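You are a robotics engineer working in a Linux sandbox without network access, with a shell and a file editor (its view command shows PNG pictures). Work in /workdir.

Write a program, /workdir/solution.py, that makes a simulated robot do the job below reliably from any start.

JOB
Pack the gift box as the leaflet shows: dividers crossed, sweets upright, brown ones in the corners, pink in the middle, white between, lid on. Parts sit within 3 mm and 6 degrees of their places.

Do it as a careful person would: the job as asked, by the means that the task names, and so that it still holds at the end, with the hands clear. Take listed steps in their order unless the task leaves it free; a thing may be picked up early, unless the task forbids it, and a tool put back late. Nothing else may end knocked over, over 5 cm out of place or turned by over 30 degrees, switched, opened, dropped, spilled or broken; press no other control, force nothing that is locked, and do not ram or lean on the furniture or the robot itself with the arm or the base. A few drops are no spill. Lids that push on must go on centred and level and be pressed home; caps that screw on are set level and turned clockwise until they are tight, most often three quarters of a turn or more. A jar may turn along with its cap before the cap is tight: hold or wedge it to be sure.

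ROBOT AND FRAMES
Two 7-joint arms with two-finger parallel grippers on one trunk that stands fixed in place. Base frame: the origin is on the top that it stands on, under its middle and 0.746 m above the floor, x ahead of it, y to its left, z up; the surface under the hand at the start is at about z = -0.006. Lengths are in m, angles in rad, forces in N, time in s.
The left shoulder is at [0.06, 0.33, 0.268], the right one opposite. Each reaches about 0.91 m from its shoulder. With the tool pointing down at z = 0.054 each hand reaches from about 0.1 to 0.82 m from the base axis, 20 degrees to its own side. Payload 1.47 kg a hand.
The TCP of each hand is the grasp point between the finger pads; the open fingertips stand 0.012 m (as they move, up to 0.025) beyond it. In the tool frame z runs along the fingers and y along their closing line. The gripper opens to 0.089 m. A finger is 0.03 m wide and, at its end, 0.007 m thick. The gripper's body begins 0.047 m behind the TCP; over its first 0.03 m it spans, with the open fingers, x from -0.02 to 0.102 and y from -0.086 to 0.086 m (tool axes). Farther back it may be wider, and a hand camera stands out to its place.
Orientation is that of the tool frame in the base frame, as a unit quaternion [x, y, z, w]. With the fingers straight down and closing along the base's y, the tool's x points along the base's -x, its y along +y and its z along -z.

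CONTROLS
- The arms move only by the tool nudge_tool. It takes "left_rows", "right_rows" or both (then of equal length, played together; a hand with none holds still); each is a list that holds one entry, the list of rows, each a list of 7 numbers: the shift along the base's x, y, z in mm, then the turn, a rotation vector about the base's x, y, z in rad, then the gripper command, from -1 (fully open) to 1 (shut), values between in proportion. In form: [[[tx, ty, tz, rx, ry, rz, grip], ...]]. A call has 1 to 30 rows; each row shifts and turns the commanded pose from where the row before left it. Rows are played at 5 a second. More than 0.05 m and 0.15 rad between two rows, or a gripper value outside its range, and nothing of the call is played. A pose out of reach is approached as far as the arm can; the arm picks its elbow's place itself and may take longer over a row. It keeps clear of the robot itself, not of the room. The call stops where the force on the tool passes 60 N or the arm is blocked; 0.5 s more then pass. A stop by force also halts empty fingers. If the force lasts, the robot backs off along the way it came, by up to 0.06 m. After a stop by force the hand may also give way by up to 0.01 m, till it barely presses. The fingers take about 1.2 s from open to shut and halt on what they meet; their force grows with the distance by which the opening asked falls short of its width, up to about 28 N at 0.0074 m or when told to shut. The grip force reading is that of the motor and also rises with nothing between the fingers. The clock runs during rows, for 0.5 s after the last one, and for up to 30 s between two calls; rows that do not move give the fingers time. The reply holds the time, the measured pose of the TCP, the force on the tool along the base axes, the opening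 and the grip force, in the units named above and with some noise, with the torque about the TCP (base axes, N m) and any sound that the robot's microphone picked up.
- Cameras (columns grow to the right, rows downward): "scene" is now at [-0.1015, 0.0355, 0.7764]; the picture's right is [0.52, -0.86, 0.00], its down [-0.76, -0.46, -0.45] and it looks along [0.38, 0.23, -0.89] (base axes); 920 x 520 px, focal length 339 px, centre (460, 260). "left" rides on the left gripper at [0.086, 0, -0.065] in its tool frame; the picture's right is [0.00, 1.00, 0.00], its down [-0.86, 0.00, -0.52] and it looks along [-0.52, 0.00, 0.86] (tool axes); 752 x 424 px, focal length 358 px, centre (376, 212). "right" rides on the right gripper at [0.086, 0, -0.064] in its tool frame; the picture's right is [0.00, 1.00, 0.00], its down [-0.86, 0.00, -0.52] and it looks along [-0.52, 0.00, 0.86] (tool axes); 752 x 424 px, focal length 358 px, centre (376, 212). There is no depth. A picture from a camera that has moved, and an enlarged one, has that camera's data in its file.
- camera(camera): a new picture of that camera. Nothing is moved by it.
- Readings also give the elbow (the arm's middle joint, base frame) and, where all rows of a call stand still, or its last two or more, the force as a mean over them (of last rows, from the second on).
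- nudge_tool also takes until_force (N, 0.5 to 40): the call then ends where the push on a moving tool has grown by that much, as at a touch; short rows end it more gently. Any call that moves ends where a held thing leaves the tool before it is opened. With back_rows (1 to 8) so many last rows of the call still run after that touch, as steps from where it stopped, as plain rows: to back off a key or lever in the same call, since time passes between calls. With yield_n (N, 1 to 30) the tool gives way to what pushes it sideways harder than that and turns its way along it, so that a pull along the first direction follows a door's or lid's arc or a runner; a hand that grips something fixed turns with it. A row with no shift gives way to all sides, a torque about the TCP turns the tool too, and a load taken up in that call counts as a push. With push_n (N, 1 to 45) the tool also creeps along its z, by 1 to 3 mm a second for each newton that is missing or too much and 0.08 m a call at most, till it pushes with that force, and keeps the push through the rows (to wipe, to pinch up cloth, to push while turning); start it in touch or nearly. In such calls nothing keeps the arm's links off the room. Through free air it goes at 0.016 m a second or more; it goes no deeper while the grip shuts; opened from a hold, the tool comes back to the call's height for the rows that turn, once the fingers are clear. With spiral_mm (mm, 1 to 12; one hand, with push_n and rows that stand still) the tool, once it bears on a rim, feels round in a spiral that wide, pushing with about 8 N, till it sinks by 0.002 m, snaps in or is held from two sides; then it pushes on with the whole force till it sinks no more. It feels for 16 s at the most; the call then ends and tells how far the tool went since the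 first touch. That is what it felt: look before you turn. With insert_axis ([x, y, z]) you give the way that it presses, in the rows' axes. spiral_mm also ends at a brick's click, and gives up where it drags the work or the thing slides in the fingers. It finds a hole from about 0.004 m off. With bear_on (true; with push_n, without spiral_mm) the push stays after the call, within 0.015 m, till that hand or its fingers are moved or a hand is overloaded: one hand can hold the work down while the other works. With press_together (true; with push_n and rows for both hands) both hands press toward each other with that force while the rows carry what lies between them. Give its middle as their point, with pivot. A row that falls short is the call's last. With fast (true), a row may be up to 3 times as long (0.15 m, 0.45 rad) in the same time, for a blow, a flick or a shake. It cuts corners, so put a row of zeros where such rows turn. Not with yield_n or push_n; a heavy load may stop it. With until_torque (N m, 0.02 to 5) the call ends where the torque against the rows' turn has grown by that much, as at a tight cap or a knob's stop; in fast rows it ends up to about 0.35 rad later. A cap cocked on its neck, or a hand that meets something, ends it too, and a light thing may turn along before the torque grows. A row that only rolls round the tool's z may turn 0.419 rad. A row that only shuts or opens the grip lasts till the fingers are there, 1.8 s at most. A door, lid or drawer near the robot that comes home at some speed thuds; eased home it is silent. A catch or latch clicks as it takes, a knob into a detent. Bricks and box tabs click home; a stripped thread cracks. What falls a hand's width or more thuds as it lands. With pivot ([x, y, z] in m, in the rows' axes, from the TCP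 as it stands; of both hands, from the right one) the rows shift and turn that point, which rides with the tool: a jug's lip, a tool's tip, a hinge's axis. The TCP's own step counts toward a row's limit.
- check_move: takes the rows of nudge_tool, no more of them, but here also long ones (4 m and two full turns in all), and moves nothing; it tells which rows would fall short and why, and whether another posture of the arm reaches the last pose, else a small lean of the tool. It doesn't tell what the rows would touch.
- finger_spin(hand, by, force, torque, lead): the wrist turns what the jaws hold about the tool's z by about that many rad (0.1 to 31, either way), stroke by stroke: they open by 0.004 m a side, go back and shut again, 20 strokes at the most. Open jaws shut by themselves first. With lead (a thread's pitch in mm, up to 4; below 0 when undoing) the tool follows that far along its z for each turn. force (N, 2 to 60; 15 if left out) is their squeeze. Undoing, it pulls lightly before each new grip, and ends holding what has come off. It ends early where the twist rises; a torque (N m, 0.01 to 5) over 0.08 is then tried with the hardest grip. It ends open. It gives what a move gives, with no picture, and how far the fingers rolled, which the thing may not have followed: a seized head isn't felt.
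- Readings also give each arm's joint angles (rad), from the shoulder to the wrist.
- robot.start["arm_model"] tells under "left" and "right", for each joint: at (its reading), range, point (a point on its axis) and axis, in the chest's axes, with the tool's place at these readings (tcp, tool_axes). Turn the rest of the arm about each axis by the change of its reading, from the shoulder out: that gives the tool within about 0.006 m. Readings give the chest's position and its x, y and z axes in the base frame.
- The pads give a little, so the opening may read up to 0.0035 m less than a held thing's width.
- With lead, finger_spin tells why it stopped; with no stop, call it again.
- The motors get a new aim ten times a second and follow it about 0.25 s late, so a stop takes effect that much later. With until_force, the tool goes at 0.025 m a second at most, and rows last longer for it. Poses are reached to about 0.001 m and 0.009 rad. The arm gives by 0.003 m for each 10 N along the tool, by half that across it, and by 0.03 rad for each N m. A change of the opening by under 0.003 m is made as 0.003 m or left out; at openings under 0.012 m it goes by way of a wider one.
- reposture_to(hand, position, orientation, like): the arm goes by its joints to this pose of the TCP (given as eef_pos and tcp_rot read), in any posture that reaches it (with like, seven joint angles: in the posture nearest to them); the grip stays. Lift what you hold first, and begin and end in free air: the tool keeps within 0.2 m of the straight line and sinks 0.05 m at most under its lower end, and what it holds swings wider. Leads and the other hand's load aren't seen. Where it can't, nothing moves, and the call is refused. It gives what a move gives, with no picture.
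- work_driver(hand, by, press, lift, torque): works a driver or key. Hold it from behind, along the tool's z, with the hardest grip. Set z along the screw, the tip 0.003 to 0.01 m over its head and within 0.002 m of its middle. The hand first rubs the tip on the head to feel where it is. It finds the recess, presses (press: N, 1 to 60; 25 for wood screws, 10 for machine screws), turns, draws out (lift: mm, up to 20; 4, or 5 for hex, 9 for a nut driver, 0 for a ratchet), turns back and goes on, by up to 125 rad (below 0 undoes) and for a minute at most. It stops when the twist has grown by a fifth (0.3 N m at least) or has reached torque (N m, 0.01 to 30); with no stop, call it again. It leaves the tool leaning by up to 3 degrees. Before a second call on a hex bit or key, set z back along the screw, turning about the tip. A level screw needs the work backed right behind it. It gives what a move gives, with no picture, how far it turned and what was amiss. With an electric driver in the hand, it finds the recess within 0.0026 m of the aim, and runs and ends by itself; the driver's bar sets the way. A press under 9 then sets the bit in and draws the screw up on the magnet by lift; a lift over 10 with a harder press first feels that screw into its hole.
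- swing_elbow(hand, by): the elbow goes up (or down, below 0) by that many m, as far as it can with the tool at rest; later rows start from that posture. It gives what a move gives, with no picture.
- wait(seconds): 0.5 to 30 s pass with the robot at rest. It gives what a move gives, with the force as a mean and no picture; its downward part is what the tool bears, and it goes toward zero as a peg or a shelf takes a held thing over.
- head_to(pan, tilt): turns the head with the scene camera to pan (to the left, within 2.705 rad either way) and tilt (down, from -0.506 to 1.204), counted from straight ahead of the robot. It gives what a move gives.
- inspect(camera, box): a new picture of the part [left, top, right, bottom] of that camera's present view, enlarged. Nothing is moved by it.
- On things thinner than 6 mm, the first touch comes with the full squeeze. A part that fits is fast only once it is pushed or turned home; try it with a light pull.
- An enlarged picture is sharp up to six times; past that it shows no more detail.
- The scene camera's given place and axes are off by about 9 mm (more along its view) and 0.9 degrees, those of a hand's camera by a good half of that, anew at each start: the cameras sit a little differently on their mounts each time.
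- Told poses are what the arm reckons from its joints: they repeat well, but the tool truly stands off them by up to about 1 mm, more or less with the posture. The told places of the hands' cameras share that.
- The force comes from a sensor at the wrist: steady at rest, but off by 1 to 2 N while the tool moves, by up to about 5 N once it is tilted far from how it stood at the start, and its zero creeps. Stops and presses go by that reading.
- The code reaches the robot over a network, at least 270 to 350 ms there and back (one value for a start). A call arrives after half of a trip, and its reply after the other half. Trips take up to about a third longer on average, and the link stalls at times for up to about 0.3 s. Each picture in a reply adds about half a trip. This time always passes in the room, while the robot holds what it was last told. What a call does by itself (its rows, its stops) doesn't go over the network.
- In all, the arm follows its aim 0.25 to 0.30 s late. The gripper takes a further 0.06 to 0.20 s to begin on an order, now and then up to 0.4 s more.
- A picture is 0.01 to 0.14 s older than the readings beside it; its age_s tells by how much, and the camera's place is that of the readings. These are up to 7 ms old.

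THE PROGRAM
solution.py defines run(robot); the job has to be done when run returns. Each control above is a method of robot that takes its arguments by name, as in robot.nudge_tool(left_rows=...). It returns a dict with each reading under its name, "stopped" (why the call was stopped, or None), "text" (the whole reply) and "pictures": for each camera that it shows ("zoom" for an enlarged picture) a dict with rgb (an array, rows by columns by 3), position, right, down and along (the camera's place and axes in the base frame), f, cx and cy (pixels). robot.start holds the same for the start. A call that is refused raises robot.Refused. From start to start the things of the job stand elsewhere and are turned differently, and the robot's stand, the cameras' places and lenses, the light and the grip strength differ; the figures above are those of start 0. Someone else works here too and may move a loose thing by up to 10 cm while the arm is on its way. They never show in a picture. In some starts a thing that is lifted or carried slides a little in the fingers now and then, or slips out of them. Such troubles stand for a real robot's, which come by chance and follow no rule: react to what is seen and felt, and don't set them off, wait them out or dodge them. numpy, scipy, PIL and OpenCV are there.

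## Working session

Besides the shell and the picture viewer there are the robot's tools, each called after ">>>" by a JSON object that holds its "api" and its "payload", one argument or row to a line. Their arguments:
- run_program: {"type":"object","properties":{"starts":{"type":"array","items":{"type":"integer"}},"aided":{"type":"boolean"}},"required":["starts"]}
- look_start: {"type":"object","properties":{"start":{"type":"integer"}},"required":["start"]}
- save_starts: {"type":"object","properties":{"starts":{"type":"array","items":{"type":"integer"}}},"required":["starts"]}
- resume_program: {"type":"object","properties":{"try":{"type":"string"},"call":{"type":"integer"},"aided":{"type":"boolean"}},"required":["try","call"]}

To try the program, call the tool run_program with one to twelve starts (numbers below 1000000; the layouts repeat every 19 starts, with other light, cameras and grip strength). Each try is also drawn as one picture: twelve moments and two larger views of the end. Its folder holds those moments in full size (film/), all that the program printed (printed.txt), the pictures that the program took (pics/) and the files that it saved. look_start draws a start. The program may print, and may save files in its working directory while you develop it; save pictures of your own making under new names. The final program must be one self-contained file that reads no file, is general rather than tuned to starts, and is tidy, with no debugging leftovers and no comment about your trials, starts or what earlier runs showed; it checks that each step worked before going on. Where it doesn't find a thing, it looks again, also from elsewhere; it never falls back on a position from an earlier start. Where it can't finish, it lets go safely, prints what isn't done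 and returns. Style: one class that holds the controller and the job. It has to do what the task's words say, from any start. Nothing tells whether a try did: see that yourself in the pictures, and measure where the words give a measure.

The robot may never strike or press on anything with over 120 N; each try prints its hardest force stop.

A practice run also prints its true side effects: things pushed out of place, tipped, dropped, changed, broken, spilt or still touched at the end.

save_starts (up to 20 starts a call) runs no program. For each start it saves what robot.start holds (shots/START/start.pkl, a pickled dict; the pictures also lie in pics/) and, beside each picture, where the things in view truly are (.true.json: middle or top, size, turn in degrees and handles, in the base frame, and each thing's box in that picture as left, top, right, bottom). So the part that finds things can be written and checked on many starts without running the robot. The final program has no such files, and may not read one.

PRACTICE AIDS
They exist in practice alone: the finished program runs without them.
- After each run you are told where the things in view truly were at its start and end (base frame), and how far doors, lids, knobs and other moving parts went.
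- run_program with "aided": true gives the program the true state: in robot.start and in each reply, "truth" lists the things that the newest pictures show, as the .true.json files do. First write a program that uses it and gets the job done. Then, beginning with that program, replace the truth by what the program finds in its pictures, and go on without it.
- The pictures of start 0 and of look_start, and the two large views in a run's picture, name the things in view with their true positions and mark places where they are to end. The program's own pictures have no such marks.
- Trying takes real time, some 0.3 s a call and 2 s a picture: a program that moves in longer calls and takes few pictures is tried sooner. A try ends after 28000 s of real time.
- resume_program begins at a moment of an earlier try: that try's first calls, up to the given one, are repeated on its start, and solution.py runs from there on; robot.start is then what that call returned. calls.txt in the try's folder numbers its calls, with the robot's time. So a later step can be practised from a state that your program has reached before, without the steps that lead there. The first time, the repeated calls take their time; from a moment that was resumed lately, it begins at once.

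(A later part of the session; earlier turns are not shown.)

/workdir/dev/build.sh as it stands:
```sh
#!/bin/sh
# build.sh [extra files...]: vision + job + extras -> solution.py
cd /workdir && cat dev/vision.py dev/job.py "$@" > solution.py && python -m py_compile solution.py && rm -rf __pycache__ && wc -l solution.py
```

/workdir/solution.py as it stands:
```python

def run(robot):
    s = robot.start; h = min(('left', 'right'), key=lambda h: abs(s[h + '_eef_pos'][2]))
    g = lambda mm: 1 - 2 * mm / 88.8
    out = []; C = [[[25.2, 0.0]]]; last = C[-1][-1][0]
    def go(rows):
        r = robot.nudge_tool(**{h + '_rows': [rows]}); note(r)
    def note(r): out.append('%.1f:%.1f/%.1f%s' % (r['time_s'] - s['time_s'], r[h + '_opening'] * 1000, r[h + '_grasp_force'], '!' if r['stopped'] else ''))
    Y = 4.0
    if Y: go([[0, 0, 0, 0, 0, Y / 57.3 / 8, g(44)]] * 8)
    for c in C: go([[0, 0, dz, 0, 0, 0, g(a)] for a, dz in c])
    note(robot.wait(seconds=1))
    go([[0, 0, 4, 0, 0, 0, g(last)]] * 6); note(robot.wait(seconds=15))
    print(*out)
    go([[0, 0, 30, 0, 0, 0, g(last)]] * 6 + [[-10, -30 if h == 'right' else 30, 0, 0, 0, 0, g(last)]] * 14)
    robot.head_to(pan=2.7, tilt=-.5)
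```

View /workdir/pics/m.png

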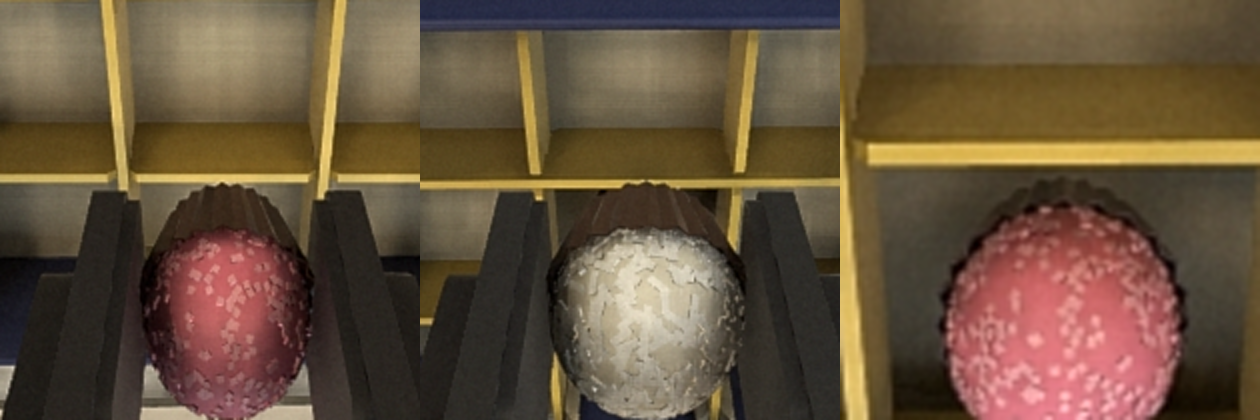

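```bash
cd /workdir && dev/build.sh && cmp solution.py dev/clean_095.py && echo same && wc -l solution.py
```

```text
1656 solution.py
same
1656 solution.py
```

```bash
cd /workdir && sed -n 1,620p solution.py
```

```text
"""Packs the gift box: crossed dividers, nine sweets by colour, then the lid.

A thing's pose is [x, y, z, yaw, pitch, roll] in the base frame. Things are found by
matching templates in top views and measured by fitting their outlines to edges.
"""
from collections import Counter
from functools import cache
from itertools import product
from types import SimpleNamespace

import cv2
import numpy as np
from numpy.lib.stride_tricks import sliding_window_view
from scipy.ndimage import gaussian_filter1d
from scipy.optimize import least_squares
from scipy.spatial.transform import Rotation

MM = 0.001
QUARTER = np.pi / 2

# The box and the lid are measured from the middle of their foot.
BOX_OUTER, BOX_INNER, BOX_TOP, BOX_FLOOR = 75 * MM, 71.8 * MM, 39.5 * MM, 4 * MM
CELL = 48 * MM
LID_HALF, LID_TOP, RIBBON_HALF = 79 * MM, 20.5 * MM, 9 * MM
# A divider is measured from its middle, a sweet from the middle of its ball.
DIVIDER_HALF = np.array([71, 1, 11]) * MM
DIVIDER_IN_RACK = 17 * MM
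BALL, CUP_RIM, CUP_FOOT = 14.6 * MM, 16 * MM, 11.3 * MM
RIM_BELOW, FOOT_BELOW = 1.8 * MM, 16.6 * MM
TRAY_FLOOR = 4.3 * MM


# ---------------------------------------------------------------- geometry

def turned(yaw, pitch=0.0, roll=0.0):
    return Rotation.from_euler("ZYX", [yaw, pitch, roll]).as_matrix()


def placed(pose, points):
    """Points of a thing's own frame in the base frame."""
    return pose[:3] + np.asarray(points) @ turned(*pose[3:]).T


def within(pose, points):
    """Points of the base frame in a thing's own frame."""
    return (np.asarray(points) - pose[:3]) @ turned(*pose[3:])


def pose_of(x=0.0, y=0.0, z=0.0, yaw=0.0, pitch=0.0, roll=0.0):
    return np.array([x, y, z, yaw, pitch, roll], float)


def joined(*poses):
    """The last pose in the frame that the first is given in; each is given in the one before."""
    place, turn = np.zeros(3), np.eye(3)
    for pose in poses:
        place, turn = place + turn @ pose[:3], turn @ turned(*pose[3:])
    return np.r_[place, Rotation.from_matrix(turn).as_euler("ZYX")]


def inverse(pose):
    return np.r_[within(pose, np.zeros(3)), Rotation.from_matrix(turned(*pose[3:]).T).as_euler("ZYX")]


def raised(pose, by):
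    return pose + pose_of(z=by)


def wrapped(angle, period=2 * np.pi):
    return (angle + period / 2) % period - period / 2


def unit(vectors):
    return vectors / (np.linalg.norm(vectors, axis=-1, keepdims=True) + 1e-12)


def apart(a, b):
    return float(np.hypot(a[0] - b[0], a[1] - b[1]))


def project(view, points, lens=None):
    """Pixels of points. A lens holds the camera's shift, turn and focal length error."""
    lens = view.lens if lens is None else lens
    local = ((points - view.origin) @ view.axes - lens[:3]) @ cv2.Rodrigues(lens[3:6])[0]
    depth = np.maximum(local[..., 2:], 1e-3)
    return local[..., :2] / depth * view.focal * (1 + lens[6]) + view.centre


def eye(view):
    return view.origin + view.axes @ view.lens[:3]


def heading(view):
    return np.arctan2(view.axes[1, 2], view.axes[0, 2])


def seen_from(pose, view):
    """The same view, with its camera given in a pose's frame."""
    moved = {"origin": within(pose, view.origin), "axes": turned(*pose[3:]).T @ view.axes}
    return SimpleNamespace(**{**vars(view), **moved})


def in_sight(view, pixels):
    """Which pixels lie within the picture and are not hidden by the fingers."""
    column, row = np.moveaxis(pixels.round().clip(0, np.array(view.clear.shape[::-1]) - 1).astype(int), -1, 0)
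    return view.clear[row, column] > 0


def hide_fingers(view, hand, opening):
    """Marks what the fingers of the hand that carries the camera hide."""
    shortfall = np.interp(opening / MM, [30, 45, 60, 89], [0, 1.5, 4, 13])
    for way, (half, thickness, start) in product((-1, 1), ((16.5, 8, 1), (11, 16, 8), (12, 22, 32))):
        corners = product((-half, half), way * (opening / MM / 2 + np.array([-0.5, thickness])),
                          shortfall + np.array([start, 65]))
        pixels = project(view, placed(hand, np.array(list(corners)) * MM))
        cv2.fillConvexPoly(view.clear, cv2.convexHull(pixels.round().astype(np.int32)), 0)


# ---------------------------------------------------------------- colours

def make_view(picture, lens):
    """A picture with its camera, balanced so that the bright greys come out as 1."""
    rgb = np.asarray(picture["rgb"], np.float32)
    some = rgb[::4, ::4].reshape(-1, 3) + 1
    some = some[some.sum(1) >= np.percentile(some.sum(1), 40)]
    some = some[some.min(1) >= np.median(some.min(1))]
    axes = np.array([picture["right"], picture["down"], picture["along"]], float).T
    return SimpleNamespace(
        rgb=rgb / np.median(some, axis=0), lens=lens, focal=picture["f"],
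        clear=np.pad(np.ones(np.array(rgb.shape[:2]) - 4, np.uint8), 2),
        origin=np.array(picture["position"], float),
        axes=Rotation.from_matrix(axes).as_matrix(),
        centre=np.array([picture["cx"], picture["cy"]]) - 0.5)


def balanced_like(wide, close):
    """An enlarged view, in the colours that the same things have in the whole view."""
    corner = (wide.centre - close.centre * wide.focal / close.focal).round().clip(0).astype(int)
    height, width = (np.array(close.clear.shape) * wide.focal / close.focal).astype(int)
    close.rgb *= wide.rgb[corner[1]:, corner[0]:][:height, :width].mean((0, 1)) / close.rgb.mean((0, 1))
    return close


def sample(image, pixels):
    pixels = pixels.astype(np.float32)
    return cv2.remap(image, pixels[..., 0], pixels[..., 1], cv2.INTER_LINEAR,
                     borderMode=cv2.BORDER_REPLICATE)


def ramp(value, zero, one):
    return np.clip((value - zero) / (one - zero), 0, 1)


def lightness(rgb):
    return (rgb[..., 0] + rgb[..., 1]) / 2


def yellowness(rgb):
    return 1.5 * rgb[..., 1] - rgb[..., 2] - 0.5 * rgb[..., 0]


def navy(rgb):
    light = lightness(rgb)
    return ramp((rgb[..., 2] - light) / (rgb[..., 2] + 0.05), 0.08, 0.25) * ramp(light, 0.75, 0.55)


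def gold(rgb):
    return ramp(yellowness(rgb) / (np.minimum(rgb[..., 1], 0.8) + 0.08), 0.13, 0.25)


def pink(rgb):
    red = (rgb[..., 0] - rgb[..., 1]) / (rgb[..., 0] + 0.3)
    return ramp(red, 0.17, 0.27) * ramp(rgb[..., 2] / (rgb[..., 1] + 0.01), 0.85, 1.0)


def brown(rgb):
    red, green, blue = np.moveaxis(np.log(rgb + 0.03), -1, 0)
    reddish = ramp(red + 0.4 * blue - 1.4 * green, 0.03, 0.11)
    return reddish * ramp(rgb[..., 1], 0.5, 0.4) * (1 - navy(rgb)) * (1 - pink(rgb))


def redness(rgb):
    red, green, blue = np.moveaxis(np.log(rgb + 0.03), -1, 0)
    return np.minimum(red - green, red + 0.4 * blue - 1.4 * green)


def white(rgb):
    return ramp(rgb.max(-1) / (rgb.min(-1) + 0.01), 1.6, 1.3) * ramp(rgb[..., 1], 0.18, 0.38)


def flecked(rgb):
    """Where a picture shows the sprinkles of a ball, and not plain faces or the pleats of a cup."""
    corners = cv2.cornerMinEigenVal(cv2.GaussianBlur(np.log(lightness(rgb) + 0.4), (0, 0), 0.8), 5)
    return cv2.medianBlur((255 * ramp(np.sqrt(corners.clip(0)), 0.007, 0.013)).astype(np.uint8), 13) / 255


# ---------------------------------------------------------------- outlines
# An outline holds, for each sample: the point, the way along the edge and the way out.

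def edge(start, end, outward, count):
    start, end = np.asarray(start, float), np.asarray(end, float)
    points = np.linspace(start, end, count)
    return np.stack(np.broadcast_arrays(points, unit(end - start), np.asarray(outward, float)), 1)


def seen_edge(start, end, body, viewer, count):
    """An edge whose way out leads, as the viewer sees it, away from the point `body`."""
    start, end = np.asarray(start, float), np.asarray(end, float)
    across = unit(np.cross(end - start, start - viewer))
    return edge(start, end, across * np.sign(across @ (start - body)), count)


def on_four_sides(side_outline, viewer):
    turns = [turned(k * QUARTER) for k in range(4)]
    return np.concatenate([part @ turn.T for turn in turns for part in side_outline(viewer @ turn)])


def box_outline(viewer):
    def line(half, z, way):
        return edge([half, -0.93 * half, z], [half, 0.93 * half, z], [way, 0, 0], 28)

    def side(viewer):
        return [line(BOX_OUTER, 0 if viewer[0] > BOX_OUTER else BOX_TOP, 1),
                line(BOX_INNER, BOX_TOP - 1.2 * MM if viewer[0] > BOX_INNER else BOX_FLOOR, -1)]
    return on_four_sides(side, viewer)


def lid_outline(viewer):
    def side(viewer):
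        z = 0.5 * MM if viewer[0] > LID_HALF else LID_TOP
        for way in (-1, 1):
            yield edge([LID_HALF, way * 13 * MM, z], [LID_HALF, way * 75 * MM, z], [1, 0, 0], 14)
            yield edge([30 * MM, way * RIBBON_HALF, LID_TOP], [75 * MM, way * RIBBON_HALF, LID_TOP],
                       [0, -way, 0], 8)
    return on_four_sides(side, viewer)


def divider_outline(viewer):
    """The edges between a face that looks at the viewer and one that looks away, and the top corners."""
    parts = []
    for along, count in ((0, 30), (1, 3), (2, 6)):
        first, second = [axis for axis in range(3) if axis != along]
        for a, b in ((-1, -1), (-1, 1), (1, -1), (1, 1)):
            facing = a * viewer[first] > DIVIDER_HALF[first], b * viewer[second] > DIVIDER_HALF[second]
            if facing[0] != facing[1] or (along == 1 and facing[1]):
                ends = np.zeros((2, 3))
                ends[:, first], ends[:, second] = a, b
                ends[:, along] = np.array([-1, 1]) * (1 - 2.2 / count)
                parts.append(seen_edge(*(ends * DIVIDER_HALF), np.zeros(3), viewer, count))
    return np.concatenate(parts)


def round_outline(viewer, points_for):
    """The outline of a sweet, whose points follow from the normals that graze its ball."""
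    sight = unit(viewer)
    first = unit(np.cross(sight, [0.31, 0.95, 0.02]))
    angles = np.linspace(0, 2 * np.pi, 60, endpoint=False)[:, None]
    outward = np.cos(angles) * first + np.sin(angles) * np.cross(sight, first)
    grazing = unit(outward + sight * BALL / np.linalg.norm(viewer))
    return np.stack([points_for(grazing, unit(grazing * [1, 1, 0])), np.cross(sight, outward), outward], 1)


def hull_outline(viewer, ball=BALL, rings=((CUP_RIM, RIM_BELOW), (CUP_FOOT, FOOT_BELOW))):
    """The hull of a sweet's ball and the rings of its paper cup."""
    def points_for(grazing, level):
        options = np.array([ball * grazing] + [radius * level - [0, 0, below] for radius, below in rings])
        return options[(options * grazing).sum(2).argmax(0), np.arange(len(level))]
    return round_outline(viewer, points_for)


def ball_outline(viewer):
    """What the paper cup leaves to be seen of a sweet's ball."""
    def points_for(grazing, level):
        covered = BALL * grazing[:, 2:] < -RIM_BELOW
        return np.where(covered, BALL * level - [0, 0, RIM_BELOW], BALL * grazing)
    return round_outline(viewer, points_for)


def finger_outline(opening):
    """The fingertips, from the middle of their ends, with the camera toward -x."""
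    parts = []
    for way in (-1, 1):
        scale, pad = np.array([1, way, 1]) * MM, [0, way * opening / 2, 0]
        for start, end, outward in (([-15.4, 2.9, 2.6], [-15.4, 5.7, 2.6], [-1, 0, 0]),
                                    ([-15.4, 7, 4.5], [-15.4, 7, 14], [0, way, 0]),
                                    ([-11, -0.45, 3.2], [11, -0.45, 3.2], [0, -way, 0])):
            parts.append(edge(start * scale + pad, end * scale + pad, outward, 10))
    return np.concatenate(parts)


# A contrast rates how much each place along a line across the outline looks like its edge.

def navy_contrast(slope, inner):
    cool = ramp(inner[..., 0] / (inner[..., 2] + 0.02), 1.35, 1.1) * ramp(lightness(inner), 0.75, 0.55)
    return (2 * slope[..., 0] - 1.2 * slope[..., 2]) * cool


def gold_contrast(slope, inner):
    return -2.5 * yellowness(slope) * ramp(gold(inner), 0.0, 0.3)


def black_contrast(slope, inner):
    return lightness(slope) * ramp(lightness(inner), 0.55, 0.35)


def brown_contrast(slope, inner):
    return np.maximum(slope @ [-4, 0, 4], slope @ [-3.2, 8, -3.2]) * ramp(brown(inner), 0.0, 0.5)


def white_contrast(slope, inner):
    return np.maximum(-lightness(slope), 0.5 * lightness(slope)) * ramp(lightness(inner), 0.25, 0.45)


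def pink_contrast(slope, inner):
    return (2 * slope[..., 1] - 1.5 * slope[..., 0] - 0.5 * slope[..., 2]) * 1.5 * ramp(pink(inner), 0.0, 0.3)


BOX = SimpleNamespace(outline=box_outline, contrast=navy_contrast)
LID = SimpleNamespace(outline=lid_outline, contrast=navy_contrast)
DIVIDER = SimpleNamespace(outline=divider_outline, contrast=gold_contrast)
SWEETS = {"brown": SimpleNamespace(outline=hull_outline, contrast=brown_contrast, colour=brown, distinct=0.15),
          "white": SimpleNamespace(outline=ball_outline, contrast=white_contrast, colour=white, distinct=0.15),
          "pink": SimpleNamespace(outline=ball_outline, contrast=pink_contrast, colour=pink, distinct=0.9)}


# ---------------------------------------------------------------- fitting

def match(view, model, pose, reach):
    """Finds the edges of the picture that lie within `reach` of a thing's outline."""
    local = model.outline(within(pose, eye(view)))
    pixels, ahead, beyond = (project(view, placed(pose, local[:, 0] + step * MM))
                             for step in (0, local[:, 1], local[:, 2]))
    along = unit(ahead - pixels)
    normal = along[:, ::-1] * [-1, 1]
    normal *= np.sign(((beyond - pixels) * normal).sum(1))[:, None]
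    scale = view.focal / np.linalg.norm(pose[:3] - eye(view))
    span = max(2.0, reach * scale)
    steps = np.arange(-np.ceil(span) - 3, np.ceil(span) + 3.1, 0.5)
    lines = pixels[:, None] + steps[:, None] * normal[:, None]
    profile = np.mean([sample(view.rgb, lines + k * along[:, None]) for k in (-1.5, -0.5, 0.5, 1.5)], 0)
    slope = gaussian_filter1d(profile, 1.8, axis=1, order=1) * 2
    inner = np.roll(gaussian_filter1d(profile, 1.5, axis=1), 4, axis=1)
    strength = model.contrast(slope, inner)
    peaks = (strength >= np.roll(strength, 1, 1)) & (strength > np.roll(strength, -1, 1))
    nearness = (abs(steps) <= span) * (1 - 0.5 * (steps / span) ** 2)
    rated = strength * peaks * nearness * in_sight(view, lines)
    best = rated.argmax(1).clip(1, len(steps) - 2)
    before, top, after = (strength[np.arange(len(best)), best + k] for k in (-1, 0, 1))
    offset = steps[best] + 0.25 * (before - after) / np.minimum(before - 2 * top + after, -1e-9)
    found = rated.max(1) > 0.015
    return SimpleNamespace(
        view=view, points=local[found, 0], normal=normal[found], offset=offset[found], span=span,
        pixels=(pixels + offset[:, None] * normal)[found], scale=scale,
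        shown=int(in_sight(view, pixels).sum()), total=len(local))


def misses(edges, pose, lens=None):
    """How far the matched edges lie from the outline, in units of their usual scatter."""
    pixels = project(edges.view, placed(pose, edges.points), lens)
    return ((pixels - edges.pixels) * edges.normal).sum(1) / (edges.span / 4)


def solve(residuals, guess, prior, spread, robust=True):
    """Robust least squares, drawn toward the prior. A spread of zero holds a value fixed."""
    free = spread > 0

    def full(steps):
        values = prior.copy()
        values[free] += steps * spread[free]
        return values

    def terms(steps):
        errors = residuals(full(steps))
        return np.r_[np.sign(errors) * np.sqrt(np.log1p(errors ** 2)) if robust else errors, steps]
    start = (guess - prior)[free] / spread[free]
    return full(least_squares(terms, start, max_nfev=12, ftol=1e-4).x)


def fit(views, model, prior, spread, reach=6 * MM):
    """The pose that fits the views best, and the share of the outline that bears it out."""
    prior, spread = np.array(prior, float), np.array(spread, float)
    pose = prior
    for share in (1, 0.6, 0.3, 0.15, 0.1):
        matches = [match(view, model, pose, max(reach * share, 1.2 * MM)) for view in views]
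        pose = solve(lambda p: np.concatenate([misses(m, p) for m in matches]), pose, prior, spread)
    return pose, min(support(view, model, pose) for view in views)


def best_fit(view, model, guesses, spread, reach):
    return max((fit([view], model, guess, spread, reach) for guess in guesses), key=lambda result: result[1])


def support(view, model, pose):
    edges = match(view, model, pose, 1.2 * MM)
    close = abs(edges.offset) < max(1.0, 0.8 * MM * edges.scale)
    return close.sum() / max(edges.shown, 0.6 * edges.total)


def fit_lens(views, box, fingers, opening):
    """A hand camera's errors, the box's pose and whether the views agree. The last shows the fingers."""
    jaws = SimpleNamespace(outline=lambda viewer: finger_outline(opening), contrast=black_contrast)
    prior = np.r_[np.zeros(7), box]
    spread = np.r_[[5 * MM] * 3, [0.012] * 3, 0.015, 0.02, 0.02, 0.02, 0.1, 0, 0]
    values = prior
    poses = [fit([view], BOX, box, [0.01, 0.01, 0.01, 0.03, 0.01, 0.01])[0] for view in views]
    shifts = np.array(list(product((-10, -5, 0, 5, 10), (-10, -5, 0, 5, 10), (-10, 0, 10)))) * MM
    guesses = [fingers + pose_of(*shift) for shift in shifts @ views[-1].axes.T]
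    tips, _ = best_fit(views[-1], jaws, guesses, [10 * MM] * 3 + [0.012, 0, 0], 4 * MM)
    for reach in (1.2 * MM, 1.2 * MM, 0.6 * MM):
        matches = [match(view, BOX, pose, reach) for view, pose in zip(views, poses)]
        held = match(views[-1], jaws, tips, reach)
        values = solve(lambda v: np.concatenate([misses(m, v[7:], v[:7]) for m in matches]
                                                + [misses(held, fingers, v[:7])]),
                       values, prior, spread, robust=values is not prior)
        poses, tips = [values[7:]] * len(views), fingers
        for view in views:
            view.lens = values[:7]
    agreed = all(support(view, BOX, values[7:]) > 0.5 for view in views) and support(views[-1], jaws, fingers) > 0.8
    return values[:7], values[7:], agreed


# ---------------------------------------------------------------- searching

def top_view(view, area, z, step):
    """The picture laid onto the level plane at height z, and where it covers that."""
    xs, ys = (np.arange(area[k] - area[2], area[k] + area[2], step) for k in (0, 1))
    points = np.stack(np.broadcast_arrays(xs[:, None], ys[None, :], z), -1)
    pixels = project(view, points)
    blur = 0.4 * step * view.focal / np.linalg.norm(eye(view) - [area[0], area[1], z])
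    rgb = sample(cv2.GaussianBlur(view.rgb, (0, 0), max(blur, 0.5)), pixels)
    return SimpleNamespace(rgb=rgb, covered=in_sight(view, pixels), points=points)


def summits(score, count, radius, least):
    """Indices of the highest places of a map that lie at least `radius` cells apart."""
    score = score.astype(np.float32)
    for _ in range(count):
        row, column = np.unravel_index(score.argmax(), score.shape)
        if score[row, column] < least:
            return
        yield row, column
        cv2.circle(score, (int(column), int(row)), int(radius), -1.0, -1)


def scan(view, area, z, colour, template, yaws, count, step=2 * MM):
    """Poses where a template, given as weighted regions, best matches a colour's map."""
    top = top_view(view, area, z, step)
    image = (colour(top.rgb) * top.covered).astype(np.float32)
    ticks = np.arange(-round(0.13 / step), round(0.13 / step) + 1) * step
    scores = []
    for yaw in yaws:
        x = np.cos(yaw) * ticks[:, None] + np.sin(yaw) * ticks[None, :]
        y = np.cos(yaw) * ticks[None, :] - np.sin(yaw) * ticks[:, None]
        kernel = sum(weight * region / region.sum() for weight, region in template(abs(x) / MM, abs(y) / MM))
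        scores.append(cv2.filter2D(image, -1, kernel.astype(np.float32), borderType=cv2.BORDER_CONSTANT))
    best = np.argmax(scores, axis=0)
    return [np.r_[top.points[at], yaws[best[at]], 0, 0]
            for at in summits(np.max(scores, axis=0), count, 0.028 / step, 0.15)]


def box_template(x, y):
    ring = np.maximum(x, y)
    return ((1, (ring > 70) & (ring < 75)), (-0.6, (ring > 77) & (ring < 86)), (-0.8, ring < 50))


def lid_template(x, y):
    ring, cross = np.maximum(x, y), np.minimum(x, y)
    return ((1, (ring < 78) & (cross > 11)), (-0.5, (ring > 81) & (ring < 91)), (-0.7, (ring < 78) & (cross < 8)))


def divider_template(x, y):
    return ((1, (x < 70) & (y < 1.5)), (-0.8, (x < 70) & (y > 5) & (y < 9)), (-0.4, (x > 74) & (x < 88) & (y < 4)))


TABLE_AREA = (0.3, 0.12, 0.6)
LEVEL = [0.02, 0.02, 0.008, 0.2, 0, 0]
SLIDING = [0.02, 0.02, 0, 0.2, 0, 0]


def find_square(view, area, table, model):
    """The pose of the box or the lid in the area (x, y, half width), or None."""
    template, height = (box_template, BOX_TOP) if model is BOX else (lid_template, LID_TOP)
    yaws = np.arange(0, QUARTER, np.radians(5))
    for z in (table, table - 12 * MM, table + 12 * MM):
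        for guess in scan(view, area, z + height, navy, template, yaws, 3):
            pose, _ = fit([view], model, np.r_[guess[:2], z, guess[3:]], LEVEL, 10 * MM)
            pose, share = fit([view], model, pose, LEVEL, 3 * MM)
            if share > 0.45:
                return pose
    return None


def find_fallen_lid(view, area, table):
    """The pose of the lid where it may lie on or lean against something, or None."""
    yaws, tilts = np.arange(0, QUARTER, np.radians(5)), ((0, 0), (0.25, 0), (-0.25, 0), (0, 0.25), (0, -0.25))
    guesses = [joined(top, pose_of(0, 0, 0, 0, *tilt), pose_of(z=-LID_TOP)) for z in (0.025, 0.04, 0.057)
               for top in scan(view, area, table + z, navy, lid_template, yaws, 2) for tilt in tilts]
    spread = [0.02, 0.02, 0.01, 0.2, 0.15, 0.15]
    pose, share = best_fit(view, LID, guesses, spread, 10 * MM) if guesses else (None, 0)
    return fit([view], LID, pose, spread, 2 * MM)[0] if share > 0.45 else None


def slid_to_gold(view, pose):
    """A divider's pose, slid along its length until its top edge covers the most gold."""
    ticks = np.arange(-151, 152) * MM
    pixels = project(view, placed(pose, np.outer(ticks, [1, 0, 0]) + [0, 0, DIVIDER_HALF[2] - 0.5 * MM]))
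    rgb = sample(view.rgb, pixels[None])[0]
    votes = (2 * ramp(gold(rgb), 0, 0.6) - 1) * (in_sight(view, pixels) & (lightness(rgb) > 0.3))
    sums = np.convolve(votes, np.ones(143), "valid")
    return joined(pose, pose_of(np.median(ticks[71:-71][sums > sums.max() - 0.5])))


def slid_to_corners(view, pose, reach):
    """A divider's pose, slid along its length until the gold drops off most at its corners."""
    shifts = np.arange(-reach, reach, 0.1 * MM)
    score = 0
    for end, level in product((-1, 1), (-1, 1)):
        corners = DIVIDER_HALF * [end, 0, level * 0.97] + np.outer(shifts, [1, 0, 0])
        pixels = project(view, placed(pose, [corners + [way * end * 0.5 * MM, 0, 0] for way in (-1, 1)]))
        inside, outside = yellowness(sample(view.rgb, pixels)).clip(0)
        score += np.sqrt((inside - outside).clip(0.01)) * in_sight(view, pixels[1, len(shifts) // 2])
    return joined(pose, pose_of(shifts[np.argmax(gaussian_filter1d(score, 3) - abs(shifts))]))


def find_dividers(view, area, z, spread):
    """The poses of the dividers that stand in the area with their middle at about z."""
    found = []
    yaws = np.arange(0, np.pi, np.radians(2))
    for guess in scan(view, area, z + 8 * MM, gold, divider_template, yaws, 10, 1.5 * MM):
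        guess[2] = z
        guess[[0, 1, 3]] = fit([view], DIVIDER, guess, SLIDING, 8 * MM)[0][[0, 1, 3]]
        pose, _ = fit([view], DIVIDER, slid_to_gold(view, guess), spread, 4 * MM)
        pose, share = fit([view], DIVIDER, slid_to_corners(view, pose, 5 * MM), spread, 1.2 * MM)
        beside = [[x, y, -DIVIDER_HALF[2]] for x in np.linspace(-0.06, 0.06, 13) for y in (-0.025, 0.025)]
        if share > 0.6 and navy(sample(view.rgb, project(view, placed(pose, [beside])))).mean() < 0.25:
            found.append((share, pose))

    def backing(item):
        return sum(share for share, other in found if apart(other, item[1]) < 1.5 * MM), item[0]

    kept = []
    for _, pose in sorted(found, key=backing, reverse=True):
        if all(abs(within(other, pose[:3])[1]) > 0.012 or apart(other, pose) > 0.12 for other in kept):
            kept.append(pose)
    return kept


def notch_depth(view, pose):
    """How plainly a divider's top edge is broken where the slots belong, as far as it is in sight."""
    def pixels(xs):
        points = [[[way * x * MM, 0, DIVIDER_HALF[2] - down * MM] for x in xs for down in (0, 0.5, 1)]
                  for way in (-1, 1)]
        return project(view, placed(pose, points))

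    def colours(xs):
        return np.log(sample(view.rgb, pixels(xs)).mean(1) + 0.05)

    beside = (16, 18, 30, 32)
    shown = in_sight(view, pixels(beside)).all(1)
    steps = [np.linalg.norm(colours((x - 0.7, x, x + 0.7)) - colours(beside), axis=1) for x in (22.5, 24, 25.5)]
    return (steps @ shown).max() / max(shown.sum(), 1)


def sweet_kind(view, pose):
    """'pink', 'white' or 'brown' by the colour of the ball's cap, or None."""
    cap = unit(unit(within(pose, eye(view))) + [0, 0, 0.6])
    grid = np.mgrid[-1:1:5j, -1:1:5j, -1:1:5j].reshape(3, -1).T
    rgb = sample(view.rgb, project(view, placed(pose, BALL * unit(cap + 0.4 * grid)))[None])[0]
    plain = (1 - gold(rgb)) * (1 - navy(rgb)) * (1 - pink(rgb))
    shares = {"pink": pink(rgb).mean(),
              "white": (plain * (lightness(rgb) > 0.5)).mean(),
              "brown": (plain * brown(rgb) * (rgb[:, 0] > 1.08 * rgb[:, 1])).mean()}
    kind = max(shares, key=shares.get)
    return kind if shares[kind] > 0.5 else None


def find_sweets(view, area, z):
    """(kind, pose, support) of the upright sweets in the area with their middle at about z."""
    step = 1.5 * MM
    top = top_view(view, area, z, step)
    image = cv2.GaussianBlur(np.log(top.rgb + 0.15), (0, 0), 0.7)
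    slopes = np.gradient(image, axis=(0, 1))
    score = np.zeros(image.shape[:2], np.float32)
    angles = np.linspace(0, 2 * np.pi, 20, endpoint=False)
    for cos, sin in zip(np.cos(angles), np.sin(angles)):
        across = np.linalg.norm(cos * slopes[0] + sin * slopes[1], axis=2)
        along = np.linalg.norm(cos * slopes[1] - sin * slopes[0], axis=2)
        rim = ramp(across - 1.5 * along, 0.02, 0.15) * top.covered
        score += np.max([np.roll(rim, (-round(r * cos), -round(r * sin)), (0, 1))
                         for r in np.array([14.5, 16, 17.5, 19]) * MM / step], axis=0) / len(angles)
    found = []
    for at in summits(score, 24, 0.025 / step, 0.4):
        guess = np.r_[top.points[at], 0, 0, 0]
        kind = sweet_kind(view, guess)
        if kind is None:
            continue
        guesses = [guess + pose_of(*shift) * MM for shift in ((0, 0), (4, 0), (-4, 0), (0, 4), (0, -4))]
        pose, share = best_fit(view, SWEETS[kind], guesses, [0.01, 0.01, 0.001, 0, 0, 0], 4 * MM)
        if share > 0.57:
            found.append(SimpleNamespace(kind=kind, pose=pose, share=share))
    return sorted(found, key=lambda sweet: -sweet.share)


def slid_to_brown(view, pose):
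    """A brown sweet's pose, slid level until the brown ends at its outline, and how plainly it does."""
    viewer = eye(view) - pose[:3]
    points, _, outward = np.moveaxis(hull_outline(viewer, BALL + 0.5 * MM, [(CUP_RIM, RIM_BELOW)]), 1, 0)
    image = redness(cv2.GaussianBlur(view.rgb, (0, 0), 0.7))
    usual = np.median(sample(image, project(view, pose[:3] + np.multiply.outer((0.3, 0.5, 0.7), points))))
    blur = 0.5 * MM * view.focal / np.linalg.norm(viewer)
    image = cv2.GaussianBlur(ramp(image, usual - 0.15, usual - 0.03), (0, 0), blur)
    unhidden = unit(outward[:, :2]) @ unit(viewer[:2]) < 0.7
    shifts = np.mgrid[-9:9.1:0.25, -9:9.1:0.25, :1].reshape(3, -1).T * MM
    inside, outside = (sample(image, project(view, pose[:3] + shifts[:, None] + (points + by * outward)[unhidden]))
                       for by in (-MM, MM))
    scores = (inside - outside).mean(1)
    return pose + pose_of(*shifts[scores.argmax()]), scores.max()


# ---------------------------------------------------------------- sweets that may have fallen
```

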